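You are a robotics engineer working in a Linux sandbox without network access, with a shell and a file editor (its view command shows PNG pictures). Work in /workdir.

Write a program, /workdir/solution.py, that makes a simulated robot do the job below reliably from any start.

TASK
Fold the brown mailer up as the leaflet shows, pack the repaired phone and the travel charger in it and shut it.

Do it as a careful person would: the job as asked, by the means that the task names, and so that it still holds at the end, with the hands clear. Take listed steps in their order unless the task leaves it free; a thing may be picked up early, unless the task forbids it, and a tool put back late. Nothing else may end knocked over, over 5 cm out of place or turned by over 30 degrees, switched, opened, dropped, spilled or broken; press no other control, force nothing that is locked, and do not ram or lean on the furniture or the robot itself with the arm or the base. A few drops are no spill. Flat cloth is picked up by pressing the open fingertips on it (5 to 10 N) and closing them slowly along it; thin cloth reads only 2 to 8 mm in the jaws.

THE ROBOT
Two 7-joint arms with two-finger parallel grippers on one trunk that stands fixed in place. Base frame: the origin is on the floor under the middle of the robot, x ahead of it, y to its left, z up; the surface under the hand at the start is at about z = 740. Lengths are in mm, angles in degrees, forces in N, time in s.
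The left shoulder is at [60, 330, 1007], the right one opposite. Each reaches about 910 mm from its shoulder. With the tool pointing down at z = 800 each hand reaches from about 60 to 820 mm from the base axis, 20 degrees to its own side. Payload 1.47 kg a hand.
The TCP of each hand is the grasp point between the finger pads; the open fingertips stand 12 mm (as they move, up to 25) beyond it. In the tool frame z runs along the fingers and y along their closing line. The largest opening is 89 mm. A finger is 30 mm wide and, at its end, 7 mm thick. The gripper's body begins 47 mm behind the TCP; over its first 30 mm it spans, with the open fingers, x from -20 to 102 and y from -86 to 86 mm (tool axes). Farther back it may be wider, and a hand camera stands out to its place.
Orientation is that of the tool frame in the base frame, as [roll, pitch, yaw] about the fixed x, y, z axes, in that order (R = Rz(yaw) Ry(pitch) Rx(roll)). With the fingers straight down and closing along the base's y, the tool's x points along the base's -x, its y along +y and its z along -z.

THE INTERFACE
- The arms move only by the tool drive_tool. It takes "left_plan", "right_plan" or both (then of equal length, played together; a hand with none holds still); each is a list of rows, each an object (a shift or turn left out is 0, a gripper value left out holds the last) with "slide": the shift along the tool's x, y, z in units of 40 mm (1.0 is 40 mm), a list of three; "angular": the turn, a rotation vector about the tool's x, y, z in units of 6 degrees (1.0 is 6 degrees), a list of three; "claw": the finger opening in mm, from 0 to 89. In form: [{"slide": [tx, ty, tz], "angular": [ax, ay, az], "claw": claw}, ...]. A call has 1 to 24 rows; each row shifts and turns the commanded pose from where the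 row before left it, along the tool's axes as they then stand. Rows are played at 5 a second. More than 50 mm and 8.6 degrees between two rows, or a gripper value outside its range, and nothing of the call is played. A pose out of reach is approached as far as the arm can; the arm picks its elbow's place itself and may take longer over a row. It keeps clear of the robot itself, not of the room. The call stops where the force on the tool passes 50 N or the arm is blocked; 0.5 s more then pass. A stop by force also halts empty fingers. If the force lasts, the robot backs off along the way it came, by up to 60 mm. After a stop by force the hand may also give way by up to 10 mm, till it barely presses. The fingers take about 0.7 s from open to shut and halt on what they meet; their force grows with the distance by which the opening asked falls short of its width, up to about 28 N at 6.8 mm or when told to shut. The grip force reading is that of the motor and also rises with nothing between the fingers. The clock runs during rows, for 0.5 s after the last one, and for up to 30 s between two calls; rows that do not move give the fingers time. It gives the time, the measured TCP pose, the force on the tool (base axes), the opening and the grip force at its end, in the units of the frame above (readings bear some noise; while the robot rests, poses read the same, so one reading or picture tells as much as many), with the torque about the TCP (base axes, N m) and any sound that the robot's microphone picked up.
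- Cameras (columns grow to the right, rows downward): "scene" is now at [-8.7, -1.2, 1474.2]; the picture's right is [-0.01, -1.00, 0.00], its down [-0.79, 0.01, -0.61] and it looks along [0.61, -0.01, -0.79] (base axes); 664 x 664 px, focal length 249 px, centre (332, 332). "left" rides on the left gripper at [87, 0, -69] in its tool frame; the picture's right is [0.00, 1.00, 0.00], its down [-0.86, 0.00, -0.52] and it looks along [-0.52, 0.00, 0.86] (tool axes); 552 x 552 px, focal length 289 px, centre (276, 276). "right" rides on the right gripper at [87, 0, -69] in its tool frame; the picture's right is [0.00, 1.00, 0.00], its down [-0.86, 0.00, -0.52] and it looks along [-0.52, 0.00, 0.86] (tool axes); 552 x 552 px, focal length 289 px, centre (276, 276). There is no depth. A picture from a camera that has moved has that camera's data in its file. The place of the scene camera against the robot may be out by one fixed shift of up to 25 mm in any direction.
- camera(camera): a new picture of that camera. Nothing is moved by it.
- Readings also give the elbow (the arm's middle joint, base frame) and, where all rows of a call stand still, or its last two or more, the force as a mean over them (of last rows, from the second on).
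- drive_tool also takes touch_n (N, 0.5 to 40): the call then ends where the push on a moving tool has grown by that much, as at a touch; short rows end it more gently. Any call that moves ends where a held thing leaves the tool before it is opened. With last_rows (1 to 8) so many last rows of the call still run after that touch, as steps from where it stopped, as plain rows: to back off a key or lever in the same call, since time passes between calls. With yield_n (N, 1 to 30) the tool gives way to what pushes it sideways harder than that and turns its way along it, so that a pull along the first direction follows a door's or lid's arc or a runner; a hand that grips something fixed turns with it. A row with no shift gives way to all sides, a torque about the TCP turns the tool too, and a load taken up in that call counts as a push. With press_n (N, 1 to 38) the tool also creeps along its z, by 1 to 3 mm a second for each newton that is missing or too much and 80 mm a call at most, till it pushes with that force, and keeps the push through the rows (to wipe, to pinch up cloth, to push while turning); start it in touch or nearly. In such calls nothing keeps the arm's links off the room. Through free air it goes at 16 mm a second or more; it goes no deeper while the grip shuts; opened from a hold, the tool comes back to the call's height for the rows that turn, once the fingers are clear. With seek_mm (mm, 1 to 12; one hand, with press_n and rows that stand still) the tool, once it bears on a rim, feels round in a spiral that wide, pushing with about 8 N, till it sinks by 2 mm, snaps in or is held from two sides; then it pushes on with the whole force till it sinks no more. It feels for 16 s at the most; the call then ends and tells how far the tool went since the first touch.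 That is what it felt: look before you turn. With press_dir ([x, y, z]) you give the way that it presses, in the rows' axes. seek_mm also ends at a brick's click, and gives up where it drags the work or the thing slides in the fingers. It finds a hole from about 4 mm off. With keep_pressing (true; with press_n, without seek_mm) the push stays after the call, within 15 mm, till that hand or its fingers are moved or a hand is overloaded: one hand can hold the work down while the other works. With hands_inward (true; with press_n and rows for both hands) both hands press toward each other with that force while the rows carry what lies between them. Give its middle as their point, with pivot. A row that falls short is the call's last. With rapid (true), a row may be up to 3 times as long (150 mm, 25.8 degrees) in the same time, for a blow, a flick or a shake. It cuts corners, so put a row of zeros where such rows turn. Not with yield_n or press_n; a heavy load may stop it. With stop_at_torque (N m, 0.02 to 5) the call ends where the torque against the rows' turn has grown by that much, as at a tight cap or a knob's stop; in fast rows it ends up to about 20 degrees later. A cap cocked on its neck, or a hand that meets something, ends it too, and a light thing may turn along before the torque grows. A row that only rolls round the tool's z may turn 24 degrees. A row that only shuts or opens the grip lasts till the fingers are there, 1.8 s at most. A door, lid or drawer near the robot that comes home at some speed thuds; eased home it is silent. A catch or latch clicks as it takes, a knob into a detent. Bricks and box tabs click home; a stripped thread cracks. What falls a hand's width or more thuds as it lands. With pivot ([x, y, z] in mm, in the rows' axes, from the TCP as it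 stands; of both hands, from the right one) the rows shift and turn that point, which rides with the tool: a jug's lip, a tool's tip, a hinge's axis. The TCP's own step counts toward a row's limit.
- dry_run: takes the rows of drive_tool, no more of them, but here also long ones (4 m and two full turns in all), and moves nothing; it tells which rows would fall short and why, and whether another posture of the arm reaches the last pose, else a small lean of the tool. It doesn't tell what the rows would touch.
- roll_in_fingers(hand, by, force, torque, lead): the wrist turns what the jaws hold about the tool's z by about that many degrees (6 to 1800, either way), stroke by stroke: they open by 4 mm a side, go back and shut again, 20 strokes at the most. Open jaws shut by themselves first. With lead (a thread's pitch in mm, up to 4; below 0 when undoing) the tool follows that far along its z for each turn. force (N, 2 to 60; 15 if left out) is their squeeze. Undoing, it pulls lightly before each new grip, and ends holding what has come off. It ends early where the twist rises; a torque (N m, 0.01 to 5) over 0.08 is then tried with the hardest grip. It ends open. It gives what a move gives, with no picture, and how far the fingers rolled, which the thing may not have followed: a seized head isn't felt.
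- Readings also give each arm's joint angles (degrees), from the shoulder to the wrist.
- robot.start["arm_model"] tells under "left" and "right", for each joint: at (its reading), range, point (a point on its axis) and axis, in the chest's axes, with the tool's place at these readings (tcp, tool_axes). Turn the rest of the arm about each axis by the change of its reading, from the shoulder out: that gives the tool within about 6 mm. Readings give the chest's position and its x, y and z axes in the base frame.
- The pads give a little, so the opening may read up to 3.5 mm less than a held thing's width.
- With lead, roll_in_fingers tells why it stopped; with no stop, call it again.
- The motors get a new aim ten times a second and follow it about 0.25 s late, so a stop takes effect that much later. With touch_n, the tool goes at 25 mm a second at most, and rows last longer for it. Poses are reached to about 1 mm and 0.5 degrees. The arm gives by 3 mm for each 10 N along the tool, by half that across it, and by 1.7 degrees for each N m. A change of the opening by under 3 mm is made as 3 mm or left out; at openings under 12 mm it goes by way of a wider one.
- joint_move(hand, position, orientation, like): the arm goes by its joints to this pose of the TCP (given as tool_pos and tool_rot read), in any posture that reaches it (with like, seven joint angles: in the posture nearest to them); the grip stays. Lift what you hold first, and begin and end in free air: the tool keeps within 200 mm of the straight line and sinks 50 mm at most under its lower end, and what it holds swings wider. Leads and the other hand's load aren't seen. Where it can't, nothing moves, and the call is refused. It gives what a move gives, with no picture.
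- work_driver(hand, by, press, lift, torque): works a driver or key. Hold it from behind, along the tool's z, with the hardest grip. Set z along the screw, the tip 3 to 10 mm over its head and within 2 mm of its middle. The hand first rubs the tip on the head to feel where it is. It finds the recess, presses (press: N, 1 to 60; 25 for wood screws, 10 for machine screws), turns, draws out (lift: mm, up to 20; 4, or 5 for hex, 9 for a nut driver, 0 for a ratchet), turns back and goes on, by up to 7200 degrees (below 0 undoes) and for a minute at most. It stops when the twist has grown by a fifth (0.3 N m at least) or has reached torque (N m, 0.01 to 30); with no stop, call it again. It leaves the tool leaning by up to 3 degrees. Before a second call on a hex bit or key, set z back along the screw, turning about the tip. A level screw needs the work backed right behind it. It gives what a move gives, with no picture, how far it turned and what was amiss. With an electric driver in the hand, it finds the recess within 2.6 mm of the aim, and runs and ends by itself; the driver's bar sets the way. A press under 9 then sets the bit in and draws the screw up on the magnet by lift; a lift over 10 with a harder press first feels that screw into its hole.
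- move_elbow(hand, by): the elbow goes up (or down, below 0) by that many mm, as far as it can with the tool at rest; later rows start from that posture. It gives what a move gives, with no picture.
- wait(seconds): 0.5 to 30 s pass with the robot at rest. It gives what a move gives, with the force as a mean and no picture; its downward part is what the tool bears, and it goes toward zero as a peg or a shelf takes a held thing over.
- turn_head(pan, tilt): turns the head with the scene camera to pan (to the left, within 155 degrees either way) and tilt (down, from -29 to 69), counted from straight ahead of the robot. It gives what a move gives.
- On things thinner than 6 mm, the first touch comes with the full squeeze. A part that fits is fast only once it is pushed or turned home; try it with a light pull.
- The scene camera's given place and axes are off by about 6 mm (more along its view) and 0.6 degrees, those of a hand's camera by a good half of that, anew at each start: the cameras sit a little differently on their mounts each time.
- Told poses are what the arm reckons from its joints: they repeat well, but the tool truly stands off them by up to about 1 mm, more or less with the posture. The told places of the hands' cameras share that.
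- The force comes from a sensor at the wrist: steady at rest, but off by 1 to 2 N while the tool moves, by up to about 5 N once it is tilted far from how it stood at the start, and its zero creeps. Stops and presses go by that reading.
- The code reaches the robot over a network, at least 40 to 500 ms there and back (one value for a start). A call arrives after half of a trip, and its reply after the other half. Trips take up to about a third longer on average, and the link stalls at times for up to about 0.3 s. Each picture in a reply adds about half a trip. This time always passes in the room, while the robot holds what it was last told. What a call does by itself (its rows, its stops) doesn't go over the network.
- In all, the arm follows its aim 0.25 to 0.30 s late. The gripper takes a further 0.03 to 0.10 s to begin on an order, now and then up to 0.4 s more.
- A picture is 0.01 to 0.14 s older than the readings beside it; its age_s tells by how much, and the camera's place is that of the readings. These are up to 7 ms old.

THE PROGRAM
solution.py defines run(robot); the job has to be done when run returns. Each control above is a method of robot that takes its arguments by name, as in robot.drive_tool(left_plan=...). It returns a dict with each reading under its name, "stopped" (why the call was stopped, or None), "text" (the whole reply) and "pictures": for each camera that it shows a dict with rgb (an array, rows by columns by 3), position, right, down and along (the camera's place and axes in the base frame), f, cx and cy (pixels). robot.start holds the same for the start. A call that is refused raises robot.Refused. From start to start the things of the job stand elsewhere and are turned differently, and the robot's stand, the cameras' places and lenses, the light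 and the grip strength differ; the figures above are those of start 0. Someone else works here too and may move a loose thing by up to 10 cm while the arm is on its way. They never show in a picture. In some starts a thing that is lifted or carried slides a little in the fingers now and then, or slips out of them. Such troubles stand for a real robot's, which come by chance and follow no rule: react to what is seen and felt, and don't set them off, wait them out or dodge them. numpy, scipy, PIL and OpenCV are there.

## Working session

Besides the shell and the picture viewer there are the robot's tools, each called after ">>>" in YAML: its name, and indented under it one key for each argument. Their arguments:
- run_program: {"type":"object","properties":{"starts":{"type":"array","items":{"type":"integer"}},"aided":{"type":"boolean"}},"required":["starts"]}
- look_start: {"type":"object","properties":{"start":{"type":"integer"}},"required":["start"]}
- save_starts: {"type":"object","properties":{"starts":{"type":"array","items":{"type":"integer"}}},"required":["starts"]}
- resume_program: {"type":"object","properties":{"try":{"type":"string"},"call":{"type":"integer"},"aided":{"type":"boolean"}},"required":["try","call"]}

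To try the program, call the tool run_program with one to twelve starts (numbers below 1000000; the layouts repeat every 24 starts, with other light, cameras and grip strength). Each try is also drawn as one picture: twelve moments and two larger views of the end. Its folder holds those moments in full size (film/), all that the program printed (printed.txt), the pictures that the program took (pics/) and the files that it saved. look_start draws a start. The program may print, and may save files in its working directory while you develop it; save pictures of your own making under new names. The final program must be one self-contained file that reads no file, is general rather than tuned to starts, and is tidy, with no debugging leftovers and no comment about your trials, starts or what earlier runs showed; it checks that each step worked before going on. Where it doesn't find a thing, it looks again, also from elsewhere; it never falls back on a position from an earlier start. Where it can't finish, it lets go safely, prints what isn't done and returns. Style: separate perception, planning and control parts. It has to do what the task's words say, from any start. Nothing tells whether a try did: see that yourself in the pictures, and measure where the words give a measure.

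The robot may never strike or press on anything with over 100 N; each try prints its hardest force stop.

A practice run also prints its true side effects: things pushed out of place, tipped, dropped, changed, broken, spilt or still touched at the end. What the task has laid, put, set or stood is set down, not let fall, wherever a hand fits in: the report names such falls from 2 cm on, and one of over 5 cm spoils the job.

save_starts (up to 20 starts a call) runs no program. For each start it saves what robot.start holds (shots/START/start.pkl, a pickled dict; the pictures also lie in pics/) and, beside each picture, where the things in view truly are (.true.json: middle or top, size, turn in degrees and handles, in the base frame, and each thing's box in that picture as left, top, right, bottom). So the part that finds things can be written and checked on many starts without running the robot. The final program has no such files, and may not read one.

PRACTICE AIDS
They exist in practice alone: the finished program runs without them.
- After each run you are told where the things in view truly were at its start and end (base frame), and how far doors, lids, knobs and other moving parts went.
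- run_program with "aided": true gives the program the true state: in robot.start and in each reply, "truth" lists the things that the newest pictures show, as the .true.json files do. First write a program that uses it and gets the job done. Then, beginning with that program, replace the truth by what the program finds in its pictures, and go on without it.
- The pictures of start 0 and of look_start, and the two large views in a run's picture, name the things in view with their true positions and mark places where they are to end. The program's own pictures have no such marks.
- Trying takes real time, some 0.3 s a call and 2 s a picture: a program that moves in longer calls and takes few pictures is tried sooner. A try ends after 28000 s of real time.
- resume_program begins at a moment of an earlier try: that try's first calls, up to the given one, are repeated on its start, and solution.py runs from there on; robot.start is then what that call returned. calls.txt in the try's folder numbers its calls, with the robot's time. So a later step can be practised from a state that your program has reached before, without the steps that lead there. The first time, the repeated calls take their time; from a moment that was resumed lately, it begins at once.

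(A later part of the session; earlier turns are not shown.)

>>> run_program:
  starts: [0,1,4,5,8,13]
  aided: true

```text
start 0: the program ran to its end; ended at 1611 s after 813 calls; force stops 0; side effects: none; picture: runs/073_start0/film.png
truly, at the start (base frame, mm): brown mailer middle [533.0, 178.0, 741.0], turned 130.0 degrees; repaired phone middle [510.0, -195.0, 748.0], turned 122.0 degrees; brown mailer inside top [530.0, 175.0, 743.0], turned 130.0 degrees; travel charger middle [642.0, -246.0, 750.0], turned -57.0 degrees; brown mailer front wall middle [599.0, 234.0, 741.0], turned to 0.0 degrees (shut 90.0, open 0.0); brown mailer left front ear middle [676.0, 141.0, 741.0], turned to -0.0 degrees (shut 90.0, open 0.0); brown mailer right front ear middle [521.0, 325.0, 741.0], turned to -0.0 degrees (shut 90.0, open 0.0); brown mailer left outer wall middle [616.0, 79.0, 741.0], turned to -0.0 degrees (shut 90.0, open 0.0); brown mailer right outer wall middle [450.0, 276.0, 741.0], turned to -0.0 degrees (shut 90.0, open 0.0); brown mailer back wall middle [466.0, 121.0, 741.0], turned to -0.0 degrees (shut 90.0, open 0.0); brown mailer left wall top middle [638.0, 53.0, 741.0], turned to 0.0 degrees (shut 90.0, open 0.0); brown mailer left lid wing middle [472.0, -18.0, 741.0], turned to 0.0 degrees (shut 90.0, open 0.0); brown mailer right wall top middle [428.0, 302.0, 741.0], turned to 0.0 degrees (shut 90.0, open 0.0); brown mailer left back ear middle [545.0, 31.0, 741.0], turned to 0.0 degrees (shut 90.0, open 0.0); brown mailer right back ear middle [390.0, 214.0, 741.0], turned to 0.0 degrees (shut 90.0, open 0.0); brown mailer left inner wall middle [660.0, 28.0, 741.0], turned to 0.0 degrees (shut 90.0, open 0.0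)
truly, at the end (base frame, mm): brown mailer middle [444.0, -6.0, 741.0], turned -91.0 degrees; repaired phone middle [444.0, 7.0, 751.0], turned 0.0 degrees; brown mailer inside top [448.0, -6.0, 743.0], turned -91.0 degrees; travel charger middle [642.0, -246.0, 750.0], turned -57.0 degrees; brown mailer left wall top middle [445.0, 89.0, 803.0], turned to 80.7 degrees (shut 90.0, open 0.0); brown mailer left lid wing middle [524.0, 80.0, 858.0], turned to 91.2 degrees (shut 90.0, open 0.0); brown mailer left outer wall middle [445.0, 93.0, 772.0], turned to 89.6 degrees (shut 90.0, open 0.0); brown mailer left inner wall middle [445.0, 86.0, 774.0], turned to 98.6 degrees (shut 90.0, open 0.0); brown mailer left front ear middle [414.0, 90.0, 771.0], turned to 89.5 degrees (shut 90.0, open 0.0); brown mailer left back ear middle [477.0, 89.0, 771.0], turned to 89.5 degrees (shut 90.0, open 0.0); brown mailer right lid wing middle [522.0, -93.0, 858.0], turned to 91.5 degrees (shut 90.0, open 0.0); brown mailer right wall top middle [443.0, -101.0, 803.0], turned to 80.2 degrees (shut 90.0, open 0.0); brown mailer lid middle [539.0, -7.0, 843.0], turned to -42.3 degrees (shut 90.0, open 0.0); brown mailer tuck flap middle [558.0, -7.0, 903.0], turned to 84.9 degrees (shut 90.0, open 0.0); brown mailer right outer wall middle [443.0, -104.0, 772.0], turned to 89.6 degrees (shut 90.0, open 0.0); brown mailer front wall middle [388.0, -5.0, 772.0], turned to 90.2 degrees (shut 90.0, open 0.0)
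truly, parts that move: brown mailer front wall turns from 90 (shut) to 0 (open) degrees: 0 at the start, 0 to 140.6 on the way, 90.2 at the end; brown mailer left front ear turns from 90 (shut) to 0 (open) degrees: -0 at the start, -11.9 to 146.7 on the way, 89.5 at the end; brown mailer right front ear turns from 90 (shut) to 0 (open) degrees: -0 at the start, -11.9 to 147.3 on the way, 89.5 at the end; brown mailer left outer wall turns from 90 (shut) to 0 (open) degrees: -0 at the start, -0 to 90.1 on the way, 89.6 at the end; brown mailer right outer wall turns from 90 (shut) to 0 (open) degrees: -0 at the start, -0 to 90.3 on the way, 89.6 at the end; brown mailer back wall turns from 90 (shut) to 0 (open) degrees: -0 at the start, -0 to 102.7 on the way, 89.3 at the end; brown mailer left wall top turns from 90 (shut) to 0 (open) degrees: 0 at the start, -0.2 to 98.7 on the way, 80.7 at the end; brown mailer left lid wing turns from 90 (shut) to 0 (open) degrees: 0 at the start, 0 to 153.3 on the way, 91.2 at the end
0 find the mailer: 
13 measure the mailer: 
47 find the phone and the charger: 
149 bring the mailer to the hands: 
165 loosen the back wall: B=20
219 raise the back wall: B=80
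263 loosen the front wall: F=45
304 raise the front wall: F=83
323 fold the right ears in: B=74 F=76 RBE=85 RFE=87
365 fold the left ears in: LBE=84 LFE=86
409 set the front wall upright: F=84
428 roll the right wall in: B=89 F=89 RBE=90 RFE=90 RO=90 RT=80 RI=99
475 roll the left wall in: LBE=90 LFE=90 LO=90 LT=80 LI=99
519 fold the left wing in: LW=91
555 fold the right wing in: RW=92
595 fold the tuck flap: L=-42 T=86
619 pack the phone and the charger: 
Trouble while trying to pack the phone and the charger: the phone is not to be seen.
652 pack the phone and the charger: 
Trouble while trying to pack the phone and the charger: the phone is not to be seen.
669 pack the phone and the charger: 
Trouble while trying to pack the phone and the charger: the phone is not to be seen.
687 pack the phone and the charger: 
Trouble while trying to pack the phone and the charger: the phone is not to be seen.
705 pack the phone and the charger: 
Trouble while trying to pack the phone and the charger: the phone is not to be seen.
723 pack the phone and the charger: 
Trouble while trying to pack the phone and the charger: the phone is not to be seen.
741 pack the phone and the charger: 
Trouble while trying to pack the phone and the charger: the phone is not to be seen.
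759 pack the phone and the charger: 
Trouble while trying to pack the phone and the charger: the phone is not to be seen.
777 pack the phone and the charger: 
Trouble while trying to pack the phone and the charger: the phone is not to be seen.
795 pack the phone and the charger: 
Not done: pack the phone and the charger; shut the lid.
813 calls, 2335 s

start 1: the program ran to its end; ended at 1605 s after 775 calls; force stops 0; side effects: none; picture: runs/073_start1/film.png
truly, at the start (base frame, mm): brown mailer middle [632.0, 253.0, 741.0], turned 73.0 degrees; repaired phone middle [464.0, -83.0, 748.0], turned -96.0 degrees; brown mailer inside top [628.0, 254.0, 743.0], turned 73.0 degrees; travel charger middle [638.0, -163.0, 750.0], turned 82.0 degrees; brown mailer left lid wing middle [435.0, 198.0, 741.0], turned to 0.0 degrees (shut 90.0, open 0.0); brown mailer lid middle [466.0, 302.0, 741.0], turned to -0.0 degrees (shut 90.0, open 0.0); brown mailer tuck flap middle [388.0, 326.0, 741.0], turned to -0.0 degrees (shut 90.0, open 0.0); brown mailer left back ear middle [515.0, 163.0, 741.0], turned to 0.0 degrees (shut 90.0, open 0.0); brown mailer back wall middle [548.0, 278.0, 741.0], turned to -0.0 degrees (shut 90.0, open 0.0); brown mailer right lid wing middle [497.0, 408.0, 741.0], turned to 0.0 degrees (shut 90.0, open 0.0); brown mailer left outer wall middle [595.0, 130.0, 741.0], turned to -0.0 degrees (shut 90.0, open 0.0); brown mailer left wall top middle [585.0, 97.0, 741.0], turned to 0.0 degrees (shut 90.0, open 0.0); brown mailer left inner wall middle [576.0, 65.0, 741.0], turned to 0.0 degrees (shut 90.0, open 0.0); brown mailer right back ear middle [584.0, 393.0, 741.0], turned to 0.0 degrees (shut 90.0, open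 0.0)
truly, at the end (base frame, mm): brown mailer middle [446.0, -12.0, 741.0], turned -92.0 degrees; repaired phone middle [446.0, 9.0, 751.0], turned 178.0 degrees; brown mailer right wall top middle [443.0, -107.0, 803.0], turned to 81.0 degrees (shut 90.0, open 0.0); brown mailer right lid wing middle [439.0, -99.0, 798.0], turned to 90.7 degrees (shut 90.0, open 0.0); brown mailer right outer wall middle [443.0, -111.0, 772.0], turned to 89.6 degrees (shut 90.0, open 0.0); brown mailer right inner wall middle [443.0, -104.0, 774.0], turned to 98.3 degrees (shut 90.0, open 0.0); brown mailer left wall top middle [449.0, 83.0, 803.0], turned to 80.6 degrees (shut 90.0, open 0.0); brown mailer lid middle [449.0, -12.0, 819.0], turned to 71.6 degrees (shut 90.0, open 0.0); brown mailer left lid wing middle [444.0, 74.0, 798.0], turned to 91.4 degrees (shut 90.0, open 0.0); brown mailer tuck flap middle [394.0, -11.0, 808.0], turned to 102.4 degrees (shut 90.0, open 0.0); brown mailer left outer wall middle [449.0, 86.0, 772.0], turned to 89.6 degrees (shut 90.0, open 0.0); brown mailer left inner wall middle [449.0, 79.0, 774.0], turned to 98.6 degrees (shut 90.0, open 0.0); brown mailer back wall middle [502.0, -14.0, 772.0], turned to 91.1 degrees (shut 90.0, open 0.0); brown mailer front wall middle [389.0, -10.0, 772.0], turned to 89.2 degrees (shut 90.0, open 0.0); key sheet middle [533.0, 600.0, 756.0], turned -93.0 degrees
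truly, parts that move: brown mailer left lid wing turns from 90 (shut) to 0 (open) degrees: 0 at the start, -0.3 to 154.4 on the way, 91.4 at the end; brown mailer lid turns from 90 (shut) to 0 (open) degrees: -0 at the start, -71.6 to 91.2 on the way, 71.6 at the end; brown mailer tuck flap turns from 90 (shut) to 0 (open) degrees: -0 at the start, -0 to 141.5 on the way, 102.4 at the end; brown mailer left back ear turns from 90 (shut) to 0 (open) degrees: 0 at the start, -5 to 144.7 on the way, 89.5 at the end; brown mailer back wall turns from 90 (shut) to 0 (open) degrees: -0 at the start, -0 to 103 on the way, 91.1 at the end; brown mailer right lid wing turns from 90 (shut) to 0 (open) degrees: 0 at the start, 0 to 152 on the way, 90.7 at the end; brown mailer left outer wall turns from 90 (shut) to 0 (open) degrees: -0 at the start, -0 to 90.3 on the way, 89.6 at the end; brown mailer left wall top turns from 90 (shut) to 0 (open) degrees: 0 at the start, -0.2 to 99.4 on the way, 80.6 at the end
0 find the mailer: 
13 measure the mailer: 
48 find the phone and the charger: 
207 bring the mailer to the hands: 
223 loosen the back wall: B=19
278 raise the back wall: B=79
322 loosen the front wall: F=45
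364 raise the front wall: F=83
383 fold the right ears in: B=75 F=75 RBE=83 RFE=86
424 fold the left ears in: LBE=85 LFE=85
469 set the front wall upright: F=84
488 roll the right wall in: B=89 F=89 RBE=90 RFE=90 RO=90 RT=80 RI=99
537 roll the left wall in: LBE=90 LFE=90 LO=90 LT=80 LI=99
580 fold the left wing in: LW=91
616 fold the right wing in: RW=91
656 fold the tuck flap: L=-42 T=85
680 pack the phone and the charger: 
716 pack the phone and the charger: 
740 shut the lid: L=90
The mailer is packed and shut.
775 calls, 2389 s

start 4: the program ran to its end; ended at 1603 s after 797 calls; force stops 0; side effects: mailer on the floor; picture: runs/073_start4/film.png
truly, at the start (base frame, mm): brown mailer middle [612.0, 110.0, 741.0], turned 50.0 degrees; repaired phone middle [668.0, -153.0, 748.0], turned 25.0 degrees; brown mailer inside top [609.0, 113.0, 743.0], turned 50.0 degrees; travel charger middle [818.0, -129.0, 750.0], turned -115.0 degrees; brown mailer lid middle [481.0, 222.0, 741.0], turned to -0.0 degrees (shut 90.0, open 0.0); brown mailer back wall middle [546.0, 167.0, 741.0], turned to -0.0 degrees (shut 90.0, open 0.0); brown mailer tuck flap middle [419.0, 275.0, 741.0], turned to -0.0 degrees (shut 90.0, open 0.0); brown mailer right lid wing middle [552.0, 306.0, 741.0], turned to 0.0 degrees (shut 90.0, open 0.0); brown mailer left lid wing middle [410.0, 139.0, 741.0], turned to 0.0 degrees (shut 90.0, open 0.0); brown mailer right back ear middle [625.0, 257.0, 741.0], turned to 0.0 degrees (shut 90.0, open 0.0); brown mailer left back ear middle [469.0, 75.0, 741.0], turned to 0.0 degrees (shut 90.0, open 0.0); brown mailer left inner wall middle [485.0, -39.0, 741.0], turned to 0.0 degrees (shut 90.0, open 0.0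); brown mailer left wall top middle [507.0, -14.0, 741.0], turned to 0.0 degrees (shut 90.0, open 0.0); brown mailer left outer wall middle [529.0, 12.0, 741.0], turned to -0.0 degrees (shut 90.0, open 0.0); brown mailer right outer wall middle [696.0, 209.0, 741.0], turned to -0.0 degrees (shut 90.0, open 0.0); brown mailer left front ear middle [600.0, -36.0, 741.0], turned to -0.0 degrees (shut 90.0, open 0.0)
truly, at the end (base frame, mm): brown mailer middle [274.0, 63.0, 30.0], turned -61.0 degrees; repaired phone middle [288.0, 89.0, 26.0], turned 18.0 degrees; brown mailer inside top [278.0, 65.0, 29.0], turned -61.0 degrees; travel charger middle [340.0, 30.0, 29.0], turned -151.0 degrees
truly, parts that move: brown mailer lid turns from 90 (shut) to 0 (open) degrees: -0 at the start, -97 to 14.8 on the way, -72.4 at the end; brown mailer back wall turns from 90 (shut) to 0 (open) degrees: -0 at the start, -0 to 103.1 on the way, 89.7 at the end; brown mailer tuck flap turns from 90 (shut) to 0 (open) degrees: -0 at the start, -0 to 142.6 on the way, 85.1 at the end; brown mailer right lid wing turns from 90 (shut) to 0 (open) degrees: 0 at the start, 0 to 152.6 on the way, 90.4 at the end; brown mailer left lid wing turns from 90 (shut) to 0 (open) degrees: 0 at the start, -0.3 to 154.9 on the way, 92.2 at the end; brown mailer right back ear turns from 90 (shut) to 0 (open) degrees: 0 at the start, -1 to 141.6 on the way, 89.5 at the end; brown mailer left back ear turns from 90 (shut) to 0 (open) degrees: 0 at the start, -5 to 145.1 on the way, 89.5 at the end; brown mailer left inner wall turns from 90 (shut) to 0 (open) degrees: 0 at the start, 0 to 108.3 on the way, 98.8 at the end
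0 find the mailer: 
17 measure the mailer: 
50 find the phone and the charger: 
Trouble while trying to bring the mailer to the hands: the fingers missed the phone.
199 bring the mailer to the hands: 
217 loosen the back wall: B=19
274 raise the back wall: B=79
317 loosen the front wall: F=44
358 raise the front wall: F=82
377 fold the right ears in: B=74 F=75 RBE=84 RFE=86
419 fold the left ears in: LBE=85 LFE=87
465 set the front wall upright: F=83
484 roll the right wall in: B=89 F=89 RBE=90 RFE=90 RO=90 RT=80 RI=99
533 roll the left wall in: LBE=90 LFE=90 LO=90 LT=80 LI=99
576 fold the left wing in: LW=92
612 fold the right wing in: RW=91
653 fold the tuck flap: L=-43 T=86
678 pack the phone and the charger: 
711 pack the phone and the charger: 
735 shut the lid: 
Trouble while trying to look: the mailer is not to be seen as it was expected.
Trouble while trying to shut the lid: the right hand felt nothing where it came down.
773 shut the lid: 
Trouble while trying to look: the mailer is not to be seen as it was expected.
Trouble while trying to shut the lid: the right hand felt nothing where it came down.
785 shut the lid: 
Trouble while trying to look: the mailer is not to be seen as it was expected.
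Not done: shut the lid.
797 calls, 2472 s

start 5: the program ran to its end; ended at 1695 s after 751 calls; force stops 0; side effects: none; picture: runs/073_start5/film.png
truly, at the start (base frame, mm): brown mailer middle [643.0, 255.0, 741.0], turned 60.0 degrees; repaired phone middle [718.0, -128.0, 748.0], turned 142.0 degrees; brown mailer inside top [639.0, 257.0, 743.0], turned 60.0 degrees; travel charger middle [526.0, -1.0, 750.0], turned -27.0 degrees; brown mailer left lid wing middle [438.0, 246.0, 741.0], turned to 0.0 degrees (shut 90.0, open 0.0); brown mailer tuck flap middle [422.0, 381.0, 741.0], turned to -0.0 degrees (shut 90.0, open 0.0); brown mailer lid middle [493.0, 341.0, 741.0], turned to -0.0 degrees (shut 90.0, open 0.0); brown mailer left back ear middle [509.0, 194.0, 741.0], turned to 0.0 degrees (shut 90.0, open 0.0); brown mailer left inner wall middle [546.0, 85.0, 741.0], turned to 0.0 degrees (shut 90.0, open 0.0); brown mailer back wall middle [567.0, 298.0, 741.0], turned to -0.0 degrees (shut 90.0, open 0.0); brown mailer left wall top middle [562.0, 114.0, 741.0], turned to 0.0 degrees (shut 90.0, open 0.0); brown mailer right lid wing middle [547.0, 436.0, 741.0], turned to 0.0 degrees (shut 90.0, open 0.0); brown mailer left outer wall middle [579.0, 143.0, 741.0], turned to -0.0 degrees (shut 90.0, open 0.0); brown mailer left front ear middle [658.0, 109.0, 741.0], turned to -0.0 degrees (shut 90.0, open 0.0); brown mailer right back ear middle [628.0, 402.0, 741.0], turned to 0.0 degrees (shut 90.0, open 0.0)
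truly, at the end (base frame, mm): brown mailer right wall top middle [431.0, -103.0, 803.0], turned to 81.7 degrees (shut 90.0, open 0.0); brown mailer right outer wall middle [431.0, -106.0, 772.0], turned to 89.6 degrees (shut 90.0, open 0.0); brown mailer right inner wall middle [431.0, -99.0, 773.0], turned to 97.5 degrees (shut 90.0, open 0.0); brown mailer left wall top middle [435.0, 87.0, 803.0], turned to 80.9 degrees (shut 90.0, open 0.0); brown mailer lid middle [434.0, -8.0, 801.0], turned to 89.9 degrees (shut 90.0, open 0.0); brown mailer left outer wall middle [436.0, 91.0, 772.0], turned to 89.6 degrees (shut 90.0, open 0.0); brown mailer left lid wing middle [435.0, 80.0, 779.0], turned to 89.1 degrees (shut 90.0, open 0.0); brown mailer left inner wall middle [435.0, 84.0, 774.0], turned to 98.3 degrees (shut 90.0, open 0.0); brown mailer tuck flap middle [379.0, -7.0, 773.0], turned to 89.7 degrees (shut 90.0, open 0.0); brown mailer front wall middle [376.0, -7.0, 772.0], turned to 89.2 degrees (shut 90.0, open 0.0); brown mailer back wall middle [489.0, -9.0, 772.0], turned to 91.2 degrees (shut 90.0, open 0.0)
truly, parts that move: brown mailer left lid wing turns from 90 (shut) to 0 (open) degrees: 0 at the start, -0.3 to 150 on the way, 89.1 at the end; brown mailer tuck flap turns from 90 (shut) to 0 (open) degrees: -0 at the start, -0 to 142.9 on the way, 89.7 at the end; brown mailer lid turns from 90 (shut) to 0 (open) degrees: -0 at the start, -73.7 to 91.2 on the way, 89.9 at the end; brown mailer left back ear turns from 90 (shut) to 0 (open) degrees: 0 at the start, -5.1 to 142.2 on the way, 89.5 at the end; brown mailer left inner wall turns from 90 (shut) to 0 (open) degrees: 0 at the start, 0 to 107.7 on the way, 98.3 at the end; brown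 mailer back wall turns from 90 (shut) to 0 (open) degrees: -0 at the start, -0 to 102.6 on the way, 91.2 at the end; brown mailer left wall top turns from 90 (shut) to 0 (open) degrees: 0 at the start, -0.2 to 99.4 on the way, 80.9 at the end; brown mailer right lid wing turns from 90 (shut) to 0 (open) degrees: 0 at the start, -0.1 to 153 on the way, 90.5 at the end
0 find the mailer: 
14 measure the mailer: 
49 find the phone and the charger: 
189 bring the mailer to the hands: 
205 loosen the back wall: B=19
260 raise the back wall: B=80
302 loosen the front wall: F=45
341 raise the front wall: F=83
360 fold the right ears in: B=73 F=76 RBE=86 RFE=85
401 fold the left ears in: LBE=83 LFE=86
446 set the front wall upright: F=83
465 roll the right wall in: B=89 F=89 RBE=90 RFE=90 RO=90 RT=80 RI=99
513 roll the left wall in: LBE=90 LFE=90 LO=90 LT=80 LI=99
557 fold the left wing in: LW=90
593 fold the right wing in: RW=91
633 fold the tuck flap: L=-43 T=86
657 pack the phone and the charger: 
690 pack the phone and the charger: 
716 shut the lid: L=89
The mailer is packed and shut.
751 calls, 2541 s

start 8: the program ran to its end; ended at 1878 s after 802 calls; force stops 0; side effects: none; picture: runs/073_start8/film.png
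truly, at the start (base frame, mm): brown mailer middle [643.0, 116.0, 741.0], turned 52.0 degrees; repaired phone middle [458.0, -85.0, 748.0], turned -96.0 degrees; brown mailer inside top [640.0, 119.0, 743.0], turned 52.0 degrees; travel charger middle [714.0, -131.0, 750.0], turned 28.0 degrees; brown mailer lid middle [507.0, 222.0, 741.0], turned to -0.0 degrees (shut 90.0, open 0.0); brown mailer tuck flap middle [443.0, 272.0, 741.0], turned to -0.0 degrees (shut 90.0, open 0.0); brown mailer left lid wing middle [440.0, 136.0, 741.0], turned to 0.0 degrees (shut 90.0, open 0.0); brown mailer back wall middle [575.0, 170.0, 741.0], turned to -0.0 degrees (shut 90.0, open 0.0); brown mailer right lid wing middle [574.0, 309.0, 741.0], turned to 0.0 degrees (shut 90.0, open 0.0); brown mailer left back ear middle [502.0, 74.0, 741.0], turned to 0.0 degrees (shut 90.0, open 0.0); brown mailer right back ear middle [649.0, 264.0, 741.0], turned to 0.0 degrees (shut 90.0, open 0.0); brown mailer left outer wall middle [564.0, 15.0, 741.0], turned to -0.0 degrees (shut 90.0, open 0.0); brown mailer right outer wall middle [723.0, 218.0, 741.0], turned to -0.0 degrees (shut 90.0, open 0.0); brown mailer left wall top middle [544.0, -12.0, 741.0], turned to 0.0 degrees (shut 90.0, open 0.0); brown mailer left inner wall middle [523.0, -38.0, 741.0], turned to 0.0 degrees (shut 90.0, open 0.0); brown mailer right wall top middle [743.0, 245.0, 741.0], turned to 0.0 degrees (shut 90.0, open 0.0)
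truly, at the end (base frame, mm): brown mailer right wall top middle [436.0, -108.0, 803.0], turned to 80.6 degrees (shut 90.0, open 0.0); brown mailer right outer wall middle [436.0, -112.0, 772.0], turned to 89.6 degrees (shut 90.0, open 0.0); brown mailer right inner wall middle [436.0, -105.0, 774.0], turned to 98.7 degrees (shut 90.0, open 0.0); brown mailer left wall top middle [442.0, 82.0, 803.0], turned to 80.4 degrees (shut 90.0, open 0.0); brown mailer lid middle [439.0, -13.0, 801.0], turned to 90.8 degrees (shut 90.0, open 0.0); brown mailer left outer wall middle [442.0, 85.0, 772.0], turned to 89.6 degrees (shut 90.0, open 0.0); brown mailer left lid wing middle [443.0, 74.0, 778.0], turned to 90.0 degrees (shut 90.0, open 0.0); brown mailer left inner wall middle [442.0, 78.0, 774.0], turned to 98.8 degrees (shut 90.0, open 0.0); brown mailer back wall middle [495.0, -15.0, 772.0], turned to 91.2 degrees (shut 90.0, open 0.0); brown mailer tuck flap middle [385.0, -11.0, 771.0], turned to 88.8 degrees (shut 90.0, open 0.0); brown mailer front wall middle [382.0, -11.0, 772.0], turned to 89.2 degrees (shut 90.0, open 0.0)
truly, parts that move: brown mailer lid turns from 90 (shut) to 0 (open) degrees: -0 at the start, -73.1 to 91.2 on the way, 90.8 at the end; brown mailer tuck flap turns from 90 (shut) to 0 (open) degrees: -0 at the start, -0 to 142.5 on the way, 88.8 at the end; brown mailer left lid wing turns from 90 (shut) to 0 (open) degrees: 0 at the start, -0.2 to 153.4 on the way, 90 at the end; brown mailer back wall turns from 90 (shut) to 0 (open) degrees: -0 at the start, -0 to 102.4 on the way, 91.2 at the end; brown mailer right lid wing turns from 90 (shut) to 0 (open) degrees: 0 at the start, 0 to 150.9 on the way, 89 at the end; brown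 mailer left back ear turns from 90 (shut) to 0 (open) degrees: 0 at the start, -5.1 to 143.6 on the way, 89.5 at the end; brown mailer right back ear turns from 90 (shut) to 0 (open) degrees: 0 at the start, -1 to 143.8 on the way, 89.5 at the end; brown mailer left outer wall turns from 90 (shut) to 0 (open) degrees: -0 at the start, -0 to 89.8 on the way, 89.6 at the end
0 find the mailer: 
14 measure the mailer: 
48 find the phone and the charger: 
212 bring the mailer to the hands: 
228 loosen the back wall: B=20
283 raise the back wall: B=80
326 loosen the front wall: F=45
366 raise the front wall: F=83
385 fold the right ears in: B=74 F=76 RBE=85 RFE=85
428 fold the left ears in: LBE=85 LFE=85
473 set the front wall upright: F=84
492 roll the right wall in: B=89 F=89 RBE=90 RFE=90 RO=90 RT=80 RI=99
540 roll the left wall in: LBE=90 LFE=90 LO=90 LT=80 LI=99
585 fold the left wing in: LW=91
620 fold the right wing in: RW=90
660 fold the tuck flap: L=-43 T=86
Trouble while trying to pack the phone and the charger: the fingers came down on the phone.
684 pack the phone and the charger: 
709 pack the phone and the charger: 
740 pack the phone and the charger: 
767 shut the lid: L=90
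The mailer is packed and shut.
802 calls, 2726 s

start 13: the program ran to its end; ended at 1457 s after 741 calls; force stops 0; side effects: none; picture: runs/073_start13/film.png
truly, at the start (base frame, mm): brown mailer middle [628.0, 87.0, 741.0], turned 118.0 degrees; repaired phone middle [601.0, -320.0, 748.0], turned -55.0 degrees; brown mailer inside top [625.0, 85.0, 743.0], turned 118.0 degrees; travel charger middle [741.0, -281.0, 750.0], turned 93.0 degrees; brown mailer right lid wing middle [424.0, 104.0, 741.0], turned to 0.0 degrees (shut 90.0, open 0.0); brown mailer right back ear middle [497.0, 154.0, 741.0], turned to 0.0 degrees (shut 90.0, open 0.0); brown mailer lid middle [475.0, 7.0, 741.0], turned to -0.0 degrees (shut 90.0, open 0.0); brown mailer back wall middle [551.0, 47.0, 741.0], turned to -0.0 degrees (shut 90.0, open 0.0); brown mailer right outer wall middle [568.0, 201.0, 741.0], turned to -0.0 degrees (shut 90.0, open 0.0); brown mailer tuck flap middle [403.0, -31.0, 741.0], turned to -0.0 degrees (shut 90.0, open 0.0); brown mailer right wall top middle [553.0, 231.0, 741.0], turned to 0.0 degrees (shut 90.0, open 0.0); brown mailer right inner wall middle [537.0, 261.0, 741.0], turned to 0.0 degrees (shut 90.0, open 0.0); brown mailer left lid wing middle [525.0, -90.0, 741.0], turned to 0.0 degrees (shut 90.0, open 0.0); brown mailer left back ear middle [608.0, -59.0, 741.0], turned to 0.0 degrees (shut 90.0, open 0.0); brown mailer right front ear middle [649.0, 233.0, 741.0], turned to -0.0 degrees (shut 90.0, open 0.0); brown mailer front wall middle [705.0, 127.0, 741.0], turned to 0.0 degrees (shut 90.0, open 0.0)
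truly, at the end (base frame, mm): brown mailer right wall top middle [432.0, -99.0, 803.0], turned to 81.1 degrees (shut 90.0, open 0.0); brown mailer right outer wall middle [432.0, -102.0, 772.0], turned to 89.6 degrees (shut 90.0, open 0.0); brown mailer right inner wall middle [433.0, -95.0, 774.0], turned to 98.1 degrees (shut 90.0, open 0.0); brown mailer left wall top middle [439.0, 92.0, 803.0], turned to 80.5 degrees (shut 90.0, open 0.0); brown mailer lid middle [436.0, -4.0, 800.0], turned to 90.9 degrees (shut 90.0, open 0.0); brown mailer left outer wall middle [440.0, 95.0, 772.0], turned to 89.6 degrees (shut 90.0, open 0.0); brown mailer left lid wing middle [440.0, 84.0, 778.0], turned to 89.1 degrees (shut 90.0, open 0.0); brown mailer left inner wall middle [439.0, 88.0, 774.0], turned to 98.8 degrees (shut 90.0, open 0.0); brown mailer back wall middle [492.0, -6.0, 772.0], turned to 91.2 degrees (shut 90.0, open 0.0); brown mailer tuck flap middle [382.0, -2.0, 771.0], turned to 88.7 degrees (shut 90.0, open 0.0); brown mailer front wall middle [379.0, -1.0, 772.0], turned to 89.2 degrees (shut 90.0, open 0.0); key sheet middle [583.0, 500.0, 756.0], turned -93.0 degrees; shield can middle [651.0, 512.0, 754.0], turned -86.0 degrees; display module middle [583.0, 592.0, 755.0], turned -87.0 degrees
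truly, parts that move: brown mailer right lid wing turns from 90 (shut) to 0 (open) degrees: 0 at the start, 0 to 151.9 on the way, 90.2 at the end; brown mailer right back ear turns from 90 (shut) to 0 (open) degrees: 0 at the start, -1 to 143.7 on the way, 89.5 at the end; brown mailer lid turns from 90 (shut) to 0 (open) degrees: -0 at the start, -73.1 to 91.2 on the way, 90.9 at the end; brown mailer back wall turns from 90 (shut) to 0 (open) degrees: -0 at the start, -0 to 102.6 on the way, 91.2 at the end; brown mailer right outer wall turns from 90 (shut) to 0 (open) degrees: -0 at the start, -0 to 90.4 on the way, 89.6 at the end; brown mailer tuck flap turns from 90 (shut) to 0 (open) degrees: -0 at the start, -0 to 143 on the way, 88.7 at the end; brown mailer right wall top turns from 90 (shut) to 0 (open) degrees: 0 at the start, -0.1 to 93.6 on the way, 81.1 at the end; brown mailer right inner wall turns from 90 (shut) to 0 (open) degrees: 0 at the start, 0 to 109.9 on the way, 98.1 at the end
0 find the mailer: 
15 measure the mailer: 
48 find the phone and the charger: 
Trouble while trying to bring the mailer to the hands: the right hand was stopped: right hand out of reach, approached as far as the arm can: row 4 (row 4: the arm is stretched; short by 11.0 mm and 0.0 degrees).
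180 bring the mailer to the hands: 
196 loosen the back wall: B=19
252 raise the back wall: B=79
296 loosen the front wall: F=45
336 raise the front wall: F=83
354 fold the right ears in: B=72 F=76 RBE=85 RFE=87
395 fold the left ears in: LBE=84 LFE=86
439 set the front wall upright: F=83
458 roll the right wall in: B=89 F=89 RBE=90 RFE=90 RO=90 RT=80 RI=99
503 roll the left wall in: LBE=90 LFE=90 LO=90 LT=80 LI=99
547 fold the left wing in: LW=90
583 fold the right wing in: RW=91
623 fold the tuck flap: L=-44 T=86
647 pack the phone and the charger: 
681 pack the phone and the charger: 
706 shut the lid: L=90
The mailer is packed and shut.
741 calls, 2287 s
```

```bash
cd /workdir/runs; sed -n '/=== shut the lid (resume at 735)/,/=== shut the lid (resume at 773)/p' 073_start4/log.txt | cut -c1-230; echo; sed -n '/=== shut the lid/,$p' 073_start1/log.txt | cut -c1-230
```

```text
=== shut the lid (resume at 735)
736 t1438 hold_down:61 drive r[255.8  -9.6 258.2] w0 F[0.2 0.3 0.3]  
737 t1440 hold_down:61 joint r[253.   28.5 230.6] w0 F[ 0.2 -1.2 -0.1] q[-99  46 107 126 -15  63 -72]  
738 t1442 hold_down:61 joint r[252.3  45.3 206.2] w0 F[-0.3 -0.2 -0.1] q[-97  38  91 127  15  58  -8]  
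739 t1444 hold_down:61 joint r[253.9  31.3 183.1] w0 F[-0.3  0.2  0.1] q[-86  31  68 127  41  69  56]  
740 t1447 hold_down:61 joint r[259.4 -10.  160.4] w0 F[-0.3  0.2 -0.1] q[-68  29  40 130  53  85 123]  
741 t1449 hold_down:61 drive r[95.8 -4.  80.5] w0 F[0.2 0.3 0. ]  
742 t1451 hold_down:61 drive r[95.  -4.4 68.8] w0 F[ 0.7 -0.3  1.3]  touch
743 t1452 hold_down:61 drive r[94.1 -4.7 67.7] w0 F[ 0.6 -1.3 10.1] charger=(460,-70,13,-92,t0) 
744 t1453 hold_down:61 drive r[94.2 -4.8 67.3] w0 F[ 0.9 -1.3 10.5]  
745 t1454 view_from:41 drive l[395.7 -94.8 220.1] w89 F[-0.2  0.1  0.2] [rF[ 1 -1 10]]  
746 t1457 view_from:41 joint l[327.  -57.8 190.4] w89 F[-0.2 -0.1  0.3] q[-110   47  118  139  -35   70  -63] [rF[ 1 -1 11]]  
747 t1459 view_from:41 joint l[259.8 -10.2 159.8] w89 F[ 0.3 -0.3 -0.1] q[ -89   53  103  133  -42   64 -143] [rF[ 1 -1 11]]  
748 t1461 view_from:42 drive l[129.9 -10.1 270.3] w89 F[-0.6  0.4  0.1] [rF[ 1 -1 10]]  
749 t1461 view:37 camer [rF[ 1 -1 10]]  
750 t1463 view_from:44 drive l[259.7 -10.7 270.1] w89 F[-0.6  0.   0.4] [rF[ 1 -1 11]]  
   SEEN 72 follow_mailer l [465.5  -8.6 -92.2] L=-43 ERR [ 1.6  1.5 -0.2]  scnan cl0.84 (2.3s)
751 t1466 shut:480 joint l[260.6  47.7 235.1] w89 F[-0.7  0.6  0. ] q[ -72   41   96  108  -30   79 -119] [rF[0 0 0]] box=(-4,-2,0) phone=(466,16,11,-2,t0) charger=(460,-69,13,-92,t0) 
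752 t1468 shut:480 joint l[260.5  81.  201.2] w89 F[0.2 0.4 0.1] q[-49  31  69  98 -22  79 -96] [rF[ 0 -1  0]] L=-42 box=(-5,-2,0) phone=(466,17,11,-2,t0) charger=(460,-68,13,-92,t0) 
753 t1469 shut:480 joint l[259.6  93.8 167. ] w89 F[ 0.1  0.3 -0.2] q[-23  29  39  91 -15  81 -73] [rF[ 0 -1  0]]  
754 t1472 shut:481 drive l[  9.5  92.2 127.6] w89 F[-0.4 -0.3 -0.2] [rF[ 0 -1  0]]  
755 t1477 shut:482 drive l[ 10.1 -16.8 155.1] w89 F[ 0.1 -0.   0.3] [rF[0 0 0]] B=91 L=-23 box=(-5,-70,0) phone=(397,20,11,-2,t0) charger=(391,-65,13,-92,t0) 
756 t1483 shut:482 drive l[  9.7 -47.4  59.4] w69 F[1.3 0.4 4.4] [rF[0 0 0]] B=90 L=-79 T=123 RW=90 box=(-4,-190,0) phone=(275,26,11,-2,t0) charger=(268,-64,13,-94,t0) 
757 t1484 shut:482 drive l[  9.6 -47.8  47. ] w67 F[ 0.5 -0.3  3.8] [rF[0 0 0]] L=-97 T=106 box=(-4,-192,0) phone=(272,25,11,-2,t0) charger=(265,-64,13,-93,t0) 
758 t1485 shut:483 drive l[ 10.2 -48.9  67.9] w64 F[-0.4 -0.6  2.3] [rF[0 0 0]] L=-89 T=92 box=(-4,-193,0) tilt=3 phone=(271,25,8,-1,t3) charger=(264,-64,10,-93,t3) stopped in row 4 (left hand): the held thing left the tool; the c
759 t1487 shut:483 drive l[  9.8 -47.8 105.3] w67 F[ 0.4 -1.7  1.1] [rF[0 0 0]] L=-72 T=85 tilt=7 phone=(271,26,5,-1,t7) charger=(263,-64,6,-93,t7) 
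760 t1490 free_hands:71 drive l[260.9 -49.5 180.1] w67 F[ 0.7 -1.4  0. ] [rF[0 0 0]] box=(-64,-194,31) tilt=30 phone=(287,88,-713,17,t30) charger=(340,30,-710,-151,t38) heard: thud
761 t1493 free_hands:71 drive r[259.  -18.9 148.7] w0 F[-0.4 -0.2 -0.1]  
762 t1494 view_from:41 drive l[266.9 -54.6 186.6] w89 F[ 0.4 -1.5 -0.2]  
763 t1495 view_from:41 joint l[267.5   9.6 180.2] w89 F[ 0.1 -1.5  0.1] q[-15 -17  23 144  14  37 -94]  
764 t1496 view_from:41 joint l[268.7  69.3 173.6] w89 F[ 0.4  0.2 -0.1] q[ -41   -1   47  128   11   42 -111]  
765 t1498 view_from:41 joint l[265.8  69.7 166.8] w89 F[-0.4  0.2 -0.2] q[ -75   22   84  123  -14   49 -127]  
766 t1500 view_from:41 joint l[260.2 -10.2 160. ] w89 F[-0.4  0.3  0.3] q[ -88   53  102  133  -42   64 -143]  
767 t1501 view_from:42 drive l[129.   -9.4 269.5] w89 F[0.2 0.5 0.3]  
768 t1501 view:37 camer  
769 t1503 view_from:44 drive l[259.4  -9.9 269.6] w89 F[ 0.2 -0.2  0. ]  
   SEEN 73 follow_mailer l None scnan cl0.06 (11.1s)
770 t1515 view_from:41 joint l[259.9 -10.4 159.5] w89 F[-0.2 -0.1  0.2] q[ -89   66  101  133  -45   66 -144] phone=(288,88,-713,17,t30) 
771 t1517 view_from:42 drive l[198.9 -60.5 300.7] w89 F[0.5 0.1 0. ]  
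772 t1517 view:37 camer  
773 t1518 view_from:44 drive l[259.6 -10.6 300.4] w89 F[ 0.3 -0.   0.3]  
   SEEN 74 follow_mailer l None scnan cl0.08 (13.0s)
=== shut the lid (resume at 773)

=== shut the lid (resume at 740)
741 t1534 hold_down:61 drive r[256.8  -9.6 258.5] w0 F[ 0.1 -0.2 -0.2]  
742 t1536 hold_down:61 joint r[255.5  28.5 230.8] w0 F[ 0.4 -0.2 -0.3] q[-104   48  110  129  -16   64  -73]  
743 t1539 hold_down:61 joint r[253.3  46.8 205.9] w0 F[-0.3 -0.   0.2] q[-102   39   95  130   13   58   -9]  
744 t1541 hold_down:61 joint r[255.3  34.2 183.4] w0 F[-0.1 -0.  -0.2] q[-91  31  71 129  39  69  56]  
745 t1543 hold_down:61 joint r[259.8 -10.2 159.9] w0 F[ 0.3 -0.2 -0.2] q[-72  28  41 132  51  86 122]  
746 t1545 hold_down:61 drive r[95.1 -5.4 78.7] w0 F[-0.1  0.1 -0.1]  
747 t1547 hold_down:61 drive r[94.9 -4.3 69.7] w0 F[0.7 0.2 0.3]  touch
748 t1548 hold_down:61 drive r[93.6 -4.5 68.6] w0 F[ 0.3 -0.3 12.7]  
749 t1549 hold_down:61 drive r[93.7 -4.5 68.6] w0 F[ 1.2 -0.2 11.3]  
750 t1550 view_from:41 drive l[401.4 -99.1 220. ] w89 F[0.2 0.2 0.3] [rF[ 1  0 11]]  
751 t1553 view_from:41 joint l[354.3 -66.6 200.4] w89 F[0.3 0.1 0.4] q[-113   57  122  141  -41   79  -28] [rF[ 1  0 11]]  
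752 t1555 view_from:41 joint l[307.2 -36.4 180.3] w89 F[0.1 0.1 0. ] q[-102   55  114  139  -42   71  -85] [rF[ 1  0 11]]  
753 t1557 view_from:41 joint l[259.8  -9.6 159.9] w89 F[0.2 0.2 0. ] q[ -92   53  106  137  -42   63 -141] [rF[ 1  0 11]]  
754 t1559 view_from:42 drive l[129.6  -9.5 270.3] w89 F[-0.2 -0.3  0. ] [rF[ 1  0 11]]  
755 t1559 view:37 camer [rF[ 1  0 11]]  
756 t1561 view_from:44 drive l[259.9 -10.4 270.4] w89 F[-0.2 -0.4  0. ] [rF[ 2  0 11]]  
   SEEN 73 follow_mailer l [447.7 -11.7 -92. ] L=-42 ERR [-1.4  1.7 -0. ]  scnan cl0.81 (3.0s)
757 t1565 shut:480 joint l[259.   49.1 235.7] w89 F[-0.5 -0.5  0.1] q[ -75   42  100  112  -30   78 -116] [rF[ 1  0 11]] box=(1,-2,0) 
758 t1566 shut:480 joint l[259.5  82.9 201.7] w89 F[0.1 0.1 0. ] q[-54  30  74 102 -21  78 -95] [rF[ 1  0 11]]  
759 t1568 shut:480 joint l[260.   92.5 168.6] w89 F[-0.2  0.1 -0.5] q[-30  27  47  97 -16  80 -71] [rF[ 1  0 11]]  
760 t1570 shut:481 drive l[  9.8  92.5 127.5] w88 F[ 0.1  0.1 -0.4] [rF[ 1  0 11]]  
761 t1576 shut:482 drive l[ 10.7 -16.7 153.4] w89 F[-0.2  0.9  0.4] [rF[ 1  0 11]] B=91 L=16 
762 t1581 shut:482 drive l[ 10.3 -47.8  57.3] w67 F[0.8 0.1 3.6] [rF[ 3 -1 11]] L=84 T=96 box=(0,-2,0) 
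763 t1583 shut:482 drive l[ 10.3 -47.7  48. ] w67 F[ 2.2 -0.7  8.1] [rF[ 4 -1 12]] F=89 L=91 T=88 
764 t1585 shut:483 drive l[ 10.2 -47.4 103.7] w66 F[0.5 0.2 0.1] [rF[ 3  0 11]] L=72 T=102 
765 t1588 free_hands:71 drive l[260.2 -49.4 178.6] w66 F[0.3 0.4 0.4] [rF[ 4 -1 11]]  
766 t1589 free_hands:71 drive r[98.9 -7.2 69. ] w0 F[0.2 0.  0.1] phone=(446,9,11,178,t0) charger=(443,-71,13,88,t0) 
767 t1592 free_hands:71 drive r[260.2 -12.7 150. ] w0 F[ 0.1 -0.  -0.3]  
768 t1593 view_from:41 drive l[269.9 -59.  185.6] w89 F[0.3 0.1 0.3]  
769 t1596 view_from:41 joint l[269.    9.8 178.5] w89 F[0.5 0.2 0.3] q[-16 -21  26 147  17  37 -94]  
770 t1597 view_from:41 joint l[269.7  80.5 172.5] w89 F[-0.2  0.1  0.3] q[ -47   -3   53  130   14   42 -111]  
771 t1599 view_from:41 joint l[265.9  80.3 166.6] w89 F[-0.  -0.1 -0.1] q[ -78   21   87  125  -14   48 -126]  
772 t1601 view_from:41 joint l[259.1  -9.9 160.2] w89 F[ 0.2 -0.1 -0.2] q[ -92   53  105  137  -42   63 -142]  
773 t1603 view_from:42 drive l[130.  -10.6 269.6] w89 F[-0.2  0.2  0.1]  
774 t1603 view:37 camer  
775 t1605 view_from:44 drive l[260.6 -10.6 269.8] w89 F[-0.2  0.1  0.1]  
   SEEN 74 follow_mailer l [448.1 -11.  -92. ] L=90 ERR [-1.1  2.   0. ] L+19 T-17 scnan cl0.71 (2.4s)
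```

```bash
cd /workdir/runs; sed -n '/=== pack the phone and the charger (resume at 619)/,/resume at 669/p' 073_start0/log.txt | cut -c1-200 | grep -v "view_from\|camer"; for s in 5 8 13; do echo $s; grep " shut:" 073_start$s/log.txt | tail -4 | cut -c1-220; done
```

```text
=== pack the phone and the charger (resume at 619)
620 t1257 free_hands:71 drive l[ 38.9 -56.3  20.8] w29 F[ 0.1  0.3 -0.2] box=(0,-0,-1) 
621 t1260 free_hands:71 drive l[259.9 -49.3 149.2] w29 F[-0.4 -0.3 -0.4]  
622 t1262 take_overview:49 joint r[307.2 -41.8 252.8] w89 F[-0.  -0.1  0.1] q[-105   58  124  133  -36   83  -83]  
623 t1264 take_overview:49 joint r[348.4 -66.  236.6] w89 F[ 0.2  0.1 -0.1] q[-115   57  128  138  -38   84  -28]  
624 t1266 take_overview:49 joint r[389.6 -90.1 219.8] w89 F[ 0.1 -0.1 -0.2] q[-125   57  131  143  -40   84   28]  
625 t1268 take_overview:49 joint l[389.2 -89.9 207.7] w29 F[ 0.  -0.1  0. ] q[-125   57  131  143  -40   84   27]  
   SEEN 48 find_thing s phone [ 523.5 -300.1  121.9] ERR [ 2.5 -0.1 -0.1] sc0.92 cl0.83 (0.2s)
   SEEN 49 find_thing s charger [ 643.9 -245.9  308.8] ERR [1.9 0.1 5.8] sc0.98 cl0.57 (0.2s)
627 t1271 take:175 joint r[ 441.1 -371.5  205.9] w89 F[ 0.1 -0.3 -0.4] q[-111   42  117  132  -38   74   17]  
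628 t1272 take:175 joint r[ 513.9 -353.7  191.4] w89 F[0.  0.5 0.4] q[-92  23  96 121 -26  64   5]  
629 t1274 take:175 joint r[ 537.8 -336.7  177.8] w89 F[ 0.  -0.4  0. ] q[-67  10  68 119 -11  58  -6]  
630 t1276 take:175 joint r[ 526.9 -317.3  162.7] w89 F[-0.4  0.3  0. ] q[-30   3  32 122  -3  55 -16]  
631 t1278 take:175 joint r[ 523.  -300.   148.4] w89 F[ 0.4 -0.3  0.1] q[  1   4   3 124   0  53 -28]  
   SEEN 50 find_thing r phone [ 520.3 -299.7  121.7] ERR [-0.7  0.3 -0.3] sc0.94 cl0.90 (0.1s)
633 t1279 close_in:164 drive r[ 521.  -300.    57.8] w69 F[ 0.3  0.2 -0.6]  
   SEEN 51 find_thing r phone [ 520.6 -299.8  121.7] ERR [-0.4  0.2 -0.3] sc0.94 cl0.90 (0.1s)
635 t1282 close_in:164 drive r[ 520.7 -299.5   11.2] w69 F[-0.6 -0.3  0.7]  
636 t1284 take:179 drive r[ 520.5 -300.1    7.5] w49 F[-0.4 -0.1  0.9] phone=(520,-301,8,122,t0) 
637 t1290 carry:206 drive r[ 439.3 -174.    87. ] w49 F[-0.4  0.1  0.1] phone=(439,-174,87,0,t0) 
638 t1293 carry:206 drive r[443.5  16.   86.8] w49 F[-0.3  0.1 -0.3] phone=(444,16,87,0,t0) 
   SEEN 52 held_thing r phone [442.9  25.9  -0.3] ERR [-1.1  9.9 -0.3] scnan cl0.88 (0.1s)
640 t1294 lower_into_mailer:192 drive r[444.2   6.7  86.6] w49 F[-0.8  0.  -0.1] phone=(444,7,87,0,t0) 
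641 t1299 lower_into_mailer:192 drive r[444.4   7.   10.5] w49 F[ 0.3 -0.1  1.3] phone=(445,7,11,0,t0) touch
642 t1300 carry:215 drive r[444.3   6.8  11.6] w56 F[ 0.2 -0.3  1. ] phone=(444,7,11,0,t0) 
643 t1302 carry:217 drive r[443.9   7.5 161.1] w56 F[ 0.6 -0.3  0.9]  
644 t1306 free_hands:71 drive r[260.   -5.3 161.1] w56 F[0.5 0.5 0.5]  
   SEEN 53 follow_mailer r [444.6  -5.6 -90.5] L=-42 ERR [-0.4  0.5  0.5]  scnan cl0.84 (1.9s)
   SEEN 54 find_thing r phone [444.4   7.4  -0.6] ERR [ 0.4  0.4 -0.6] sc0.89 cl0.90 (0.1s)
=== pack the phone and the charger (resume at 652)
653 t1325 take_overview:49 joint r[306.2 -41.5 253.7] w89 F[-0.6  0.4  0.1] q[-105   57  124  133  -36   83  -83] box=(0,-1,-0) 
654 t1327 take_overview:49 joint r[347.7 -65.2 236.7] w89 F[ 0.3 -0.2  0.3] q[-115   57  128  138  -38   84  -28]  
655 t1329 take_overview:49 joint r[389.4 -89.8 219.7] w89 F[-0.  -0.3 -0.2] q[-125   57  130  143  -40   84   27]  
   SEEN 55 find_thing s charger [ 643.8 -245.9  128.8] ERR [1.8 0.1 5.8] sc0.98 cl0.57 (0.2s)
657 t1331 take:175 drive l[360.4 389.4 220.2] w88 F[-0.1  0.   0. ]  
658 t1332 take:175 joint l[402.1 293.  202.3] w88 F[-0.1  0.3 -0.4] q[-104   49  123  139  -40   77   13]  
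659 t1335 take:175 joint l[430.2 198.7 184.5] w88 F[-0.1 -0.3  0.4] q[-81  43 112 132 -41  72   0]  
660 t1336 take:175 joint l[448.4 103.2 166.6] w88 F[-0.4  0.   0. ] q[-55  34  95 124 -38  65 -14]  
661 t1338 take:175 joint l[444.6   8.3 148.4] w88 F[ 0.5 -0.3 -0.2] q[-25  28  73 114 -31  61 -29]  
   SEEN 56 find_thing l phone None sc0.54 cl0.62 (0.1s)
   TROUBLE the phone is not to be seen
663 t1341 free_hands:71 drive l[259.   -4.8 149.7] w88 F[0.1 0.1 0.1]  
   SEEN 57 follow_mailer r [444.5  -6.  -90.6] L=-42 ERR [-0.   0.5  0.4]  scnan cl0.84 (2.0s)
   SEEN 58 find_thing r phone [444.5   7.   -0.6] ERR [ 0.5  0.  -0.6] sc0.89 cl0.91 (0.1s)
=== pack the phone and the charger (resume at 669)
5
737 t1664 shut:482 drive l[ 10.2 -15.6 155.1] w89 F[0.1 0.4 0.7] [rF[ 2  0 14]] B=91 L=16 
738 t1670 shut:482 drive l[ 10.6 -48.2  57. ] w66 F[ 2.4 -0.4  3.6] [rF[ 1  0 13]] L=84 T=95 box=(2,-0,0) charger=(432,-68,13,-91,t0) 
739 t1672 shut:482 drive l[ 10.3 -47.7  48.1] w67 F[ 2.6 -1.   7.1] [rF[ 1  0 13]] F=89 L=91 T=88 
740 t1674 shut:483 drive l[ 10.2 -47.7 104.2] w66 F[ 0.2 -0.2 -0.1] [rF[ 1  0 13]] L=90 T=90 
8
788 t1845 shut:482 drive l[  9.6 -15.6 154. ] w88 F[ 0.1  0.8 -0.2] [rF[ 3 -1 11]] B=91 L=15 
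789 t1851 shut:482 drive l[  9.7 -47.8  57.8] w66 F[0.4 0.7 3.9] [rF[ 3  0 11]] L=83 T=96 
790 t1853 shut:482 drive l[  9.5 -47.7  48.4] w67 F[ 1.8 -1.2  8.1] [rF[ 3  0 11]] F=89 L=91 T=88 
791 t1855 shut:483 drive l[  9.6 -47.7 103.7] w66 F[-0.3 -0.5  0. ] [rF[ 3 -1 11]] T=89 
13
727 t1429 shut:482 drive l[  9.8 -16.4 153.8] w88 F[ 0.8  1.  -0.2] [rF[ 1 -1 11]] B=91 L=17 phone=(438,19,11,178,t0) 
728 t1435 shut:482 drive l[ 10.4 -47.9  56.1] w66 F[1.2 1.1 3. ] [rF[ 1 -1 11]] F=89 L=85 T=94 
729 t1436 shut:482 drive l[ 10.2 -47.7  48.4] w67 F[ 3.3 -0.3  9.4] [rF[ 1 -1 11]] L=91 T=88 
730 t1438 shut:483 drive l[  9.6 -47.5 103.7] w66 F[ 0.9  0.6 -0.2] [rF[ 1 -1 11]]  
```

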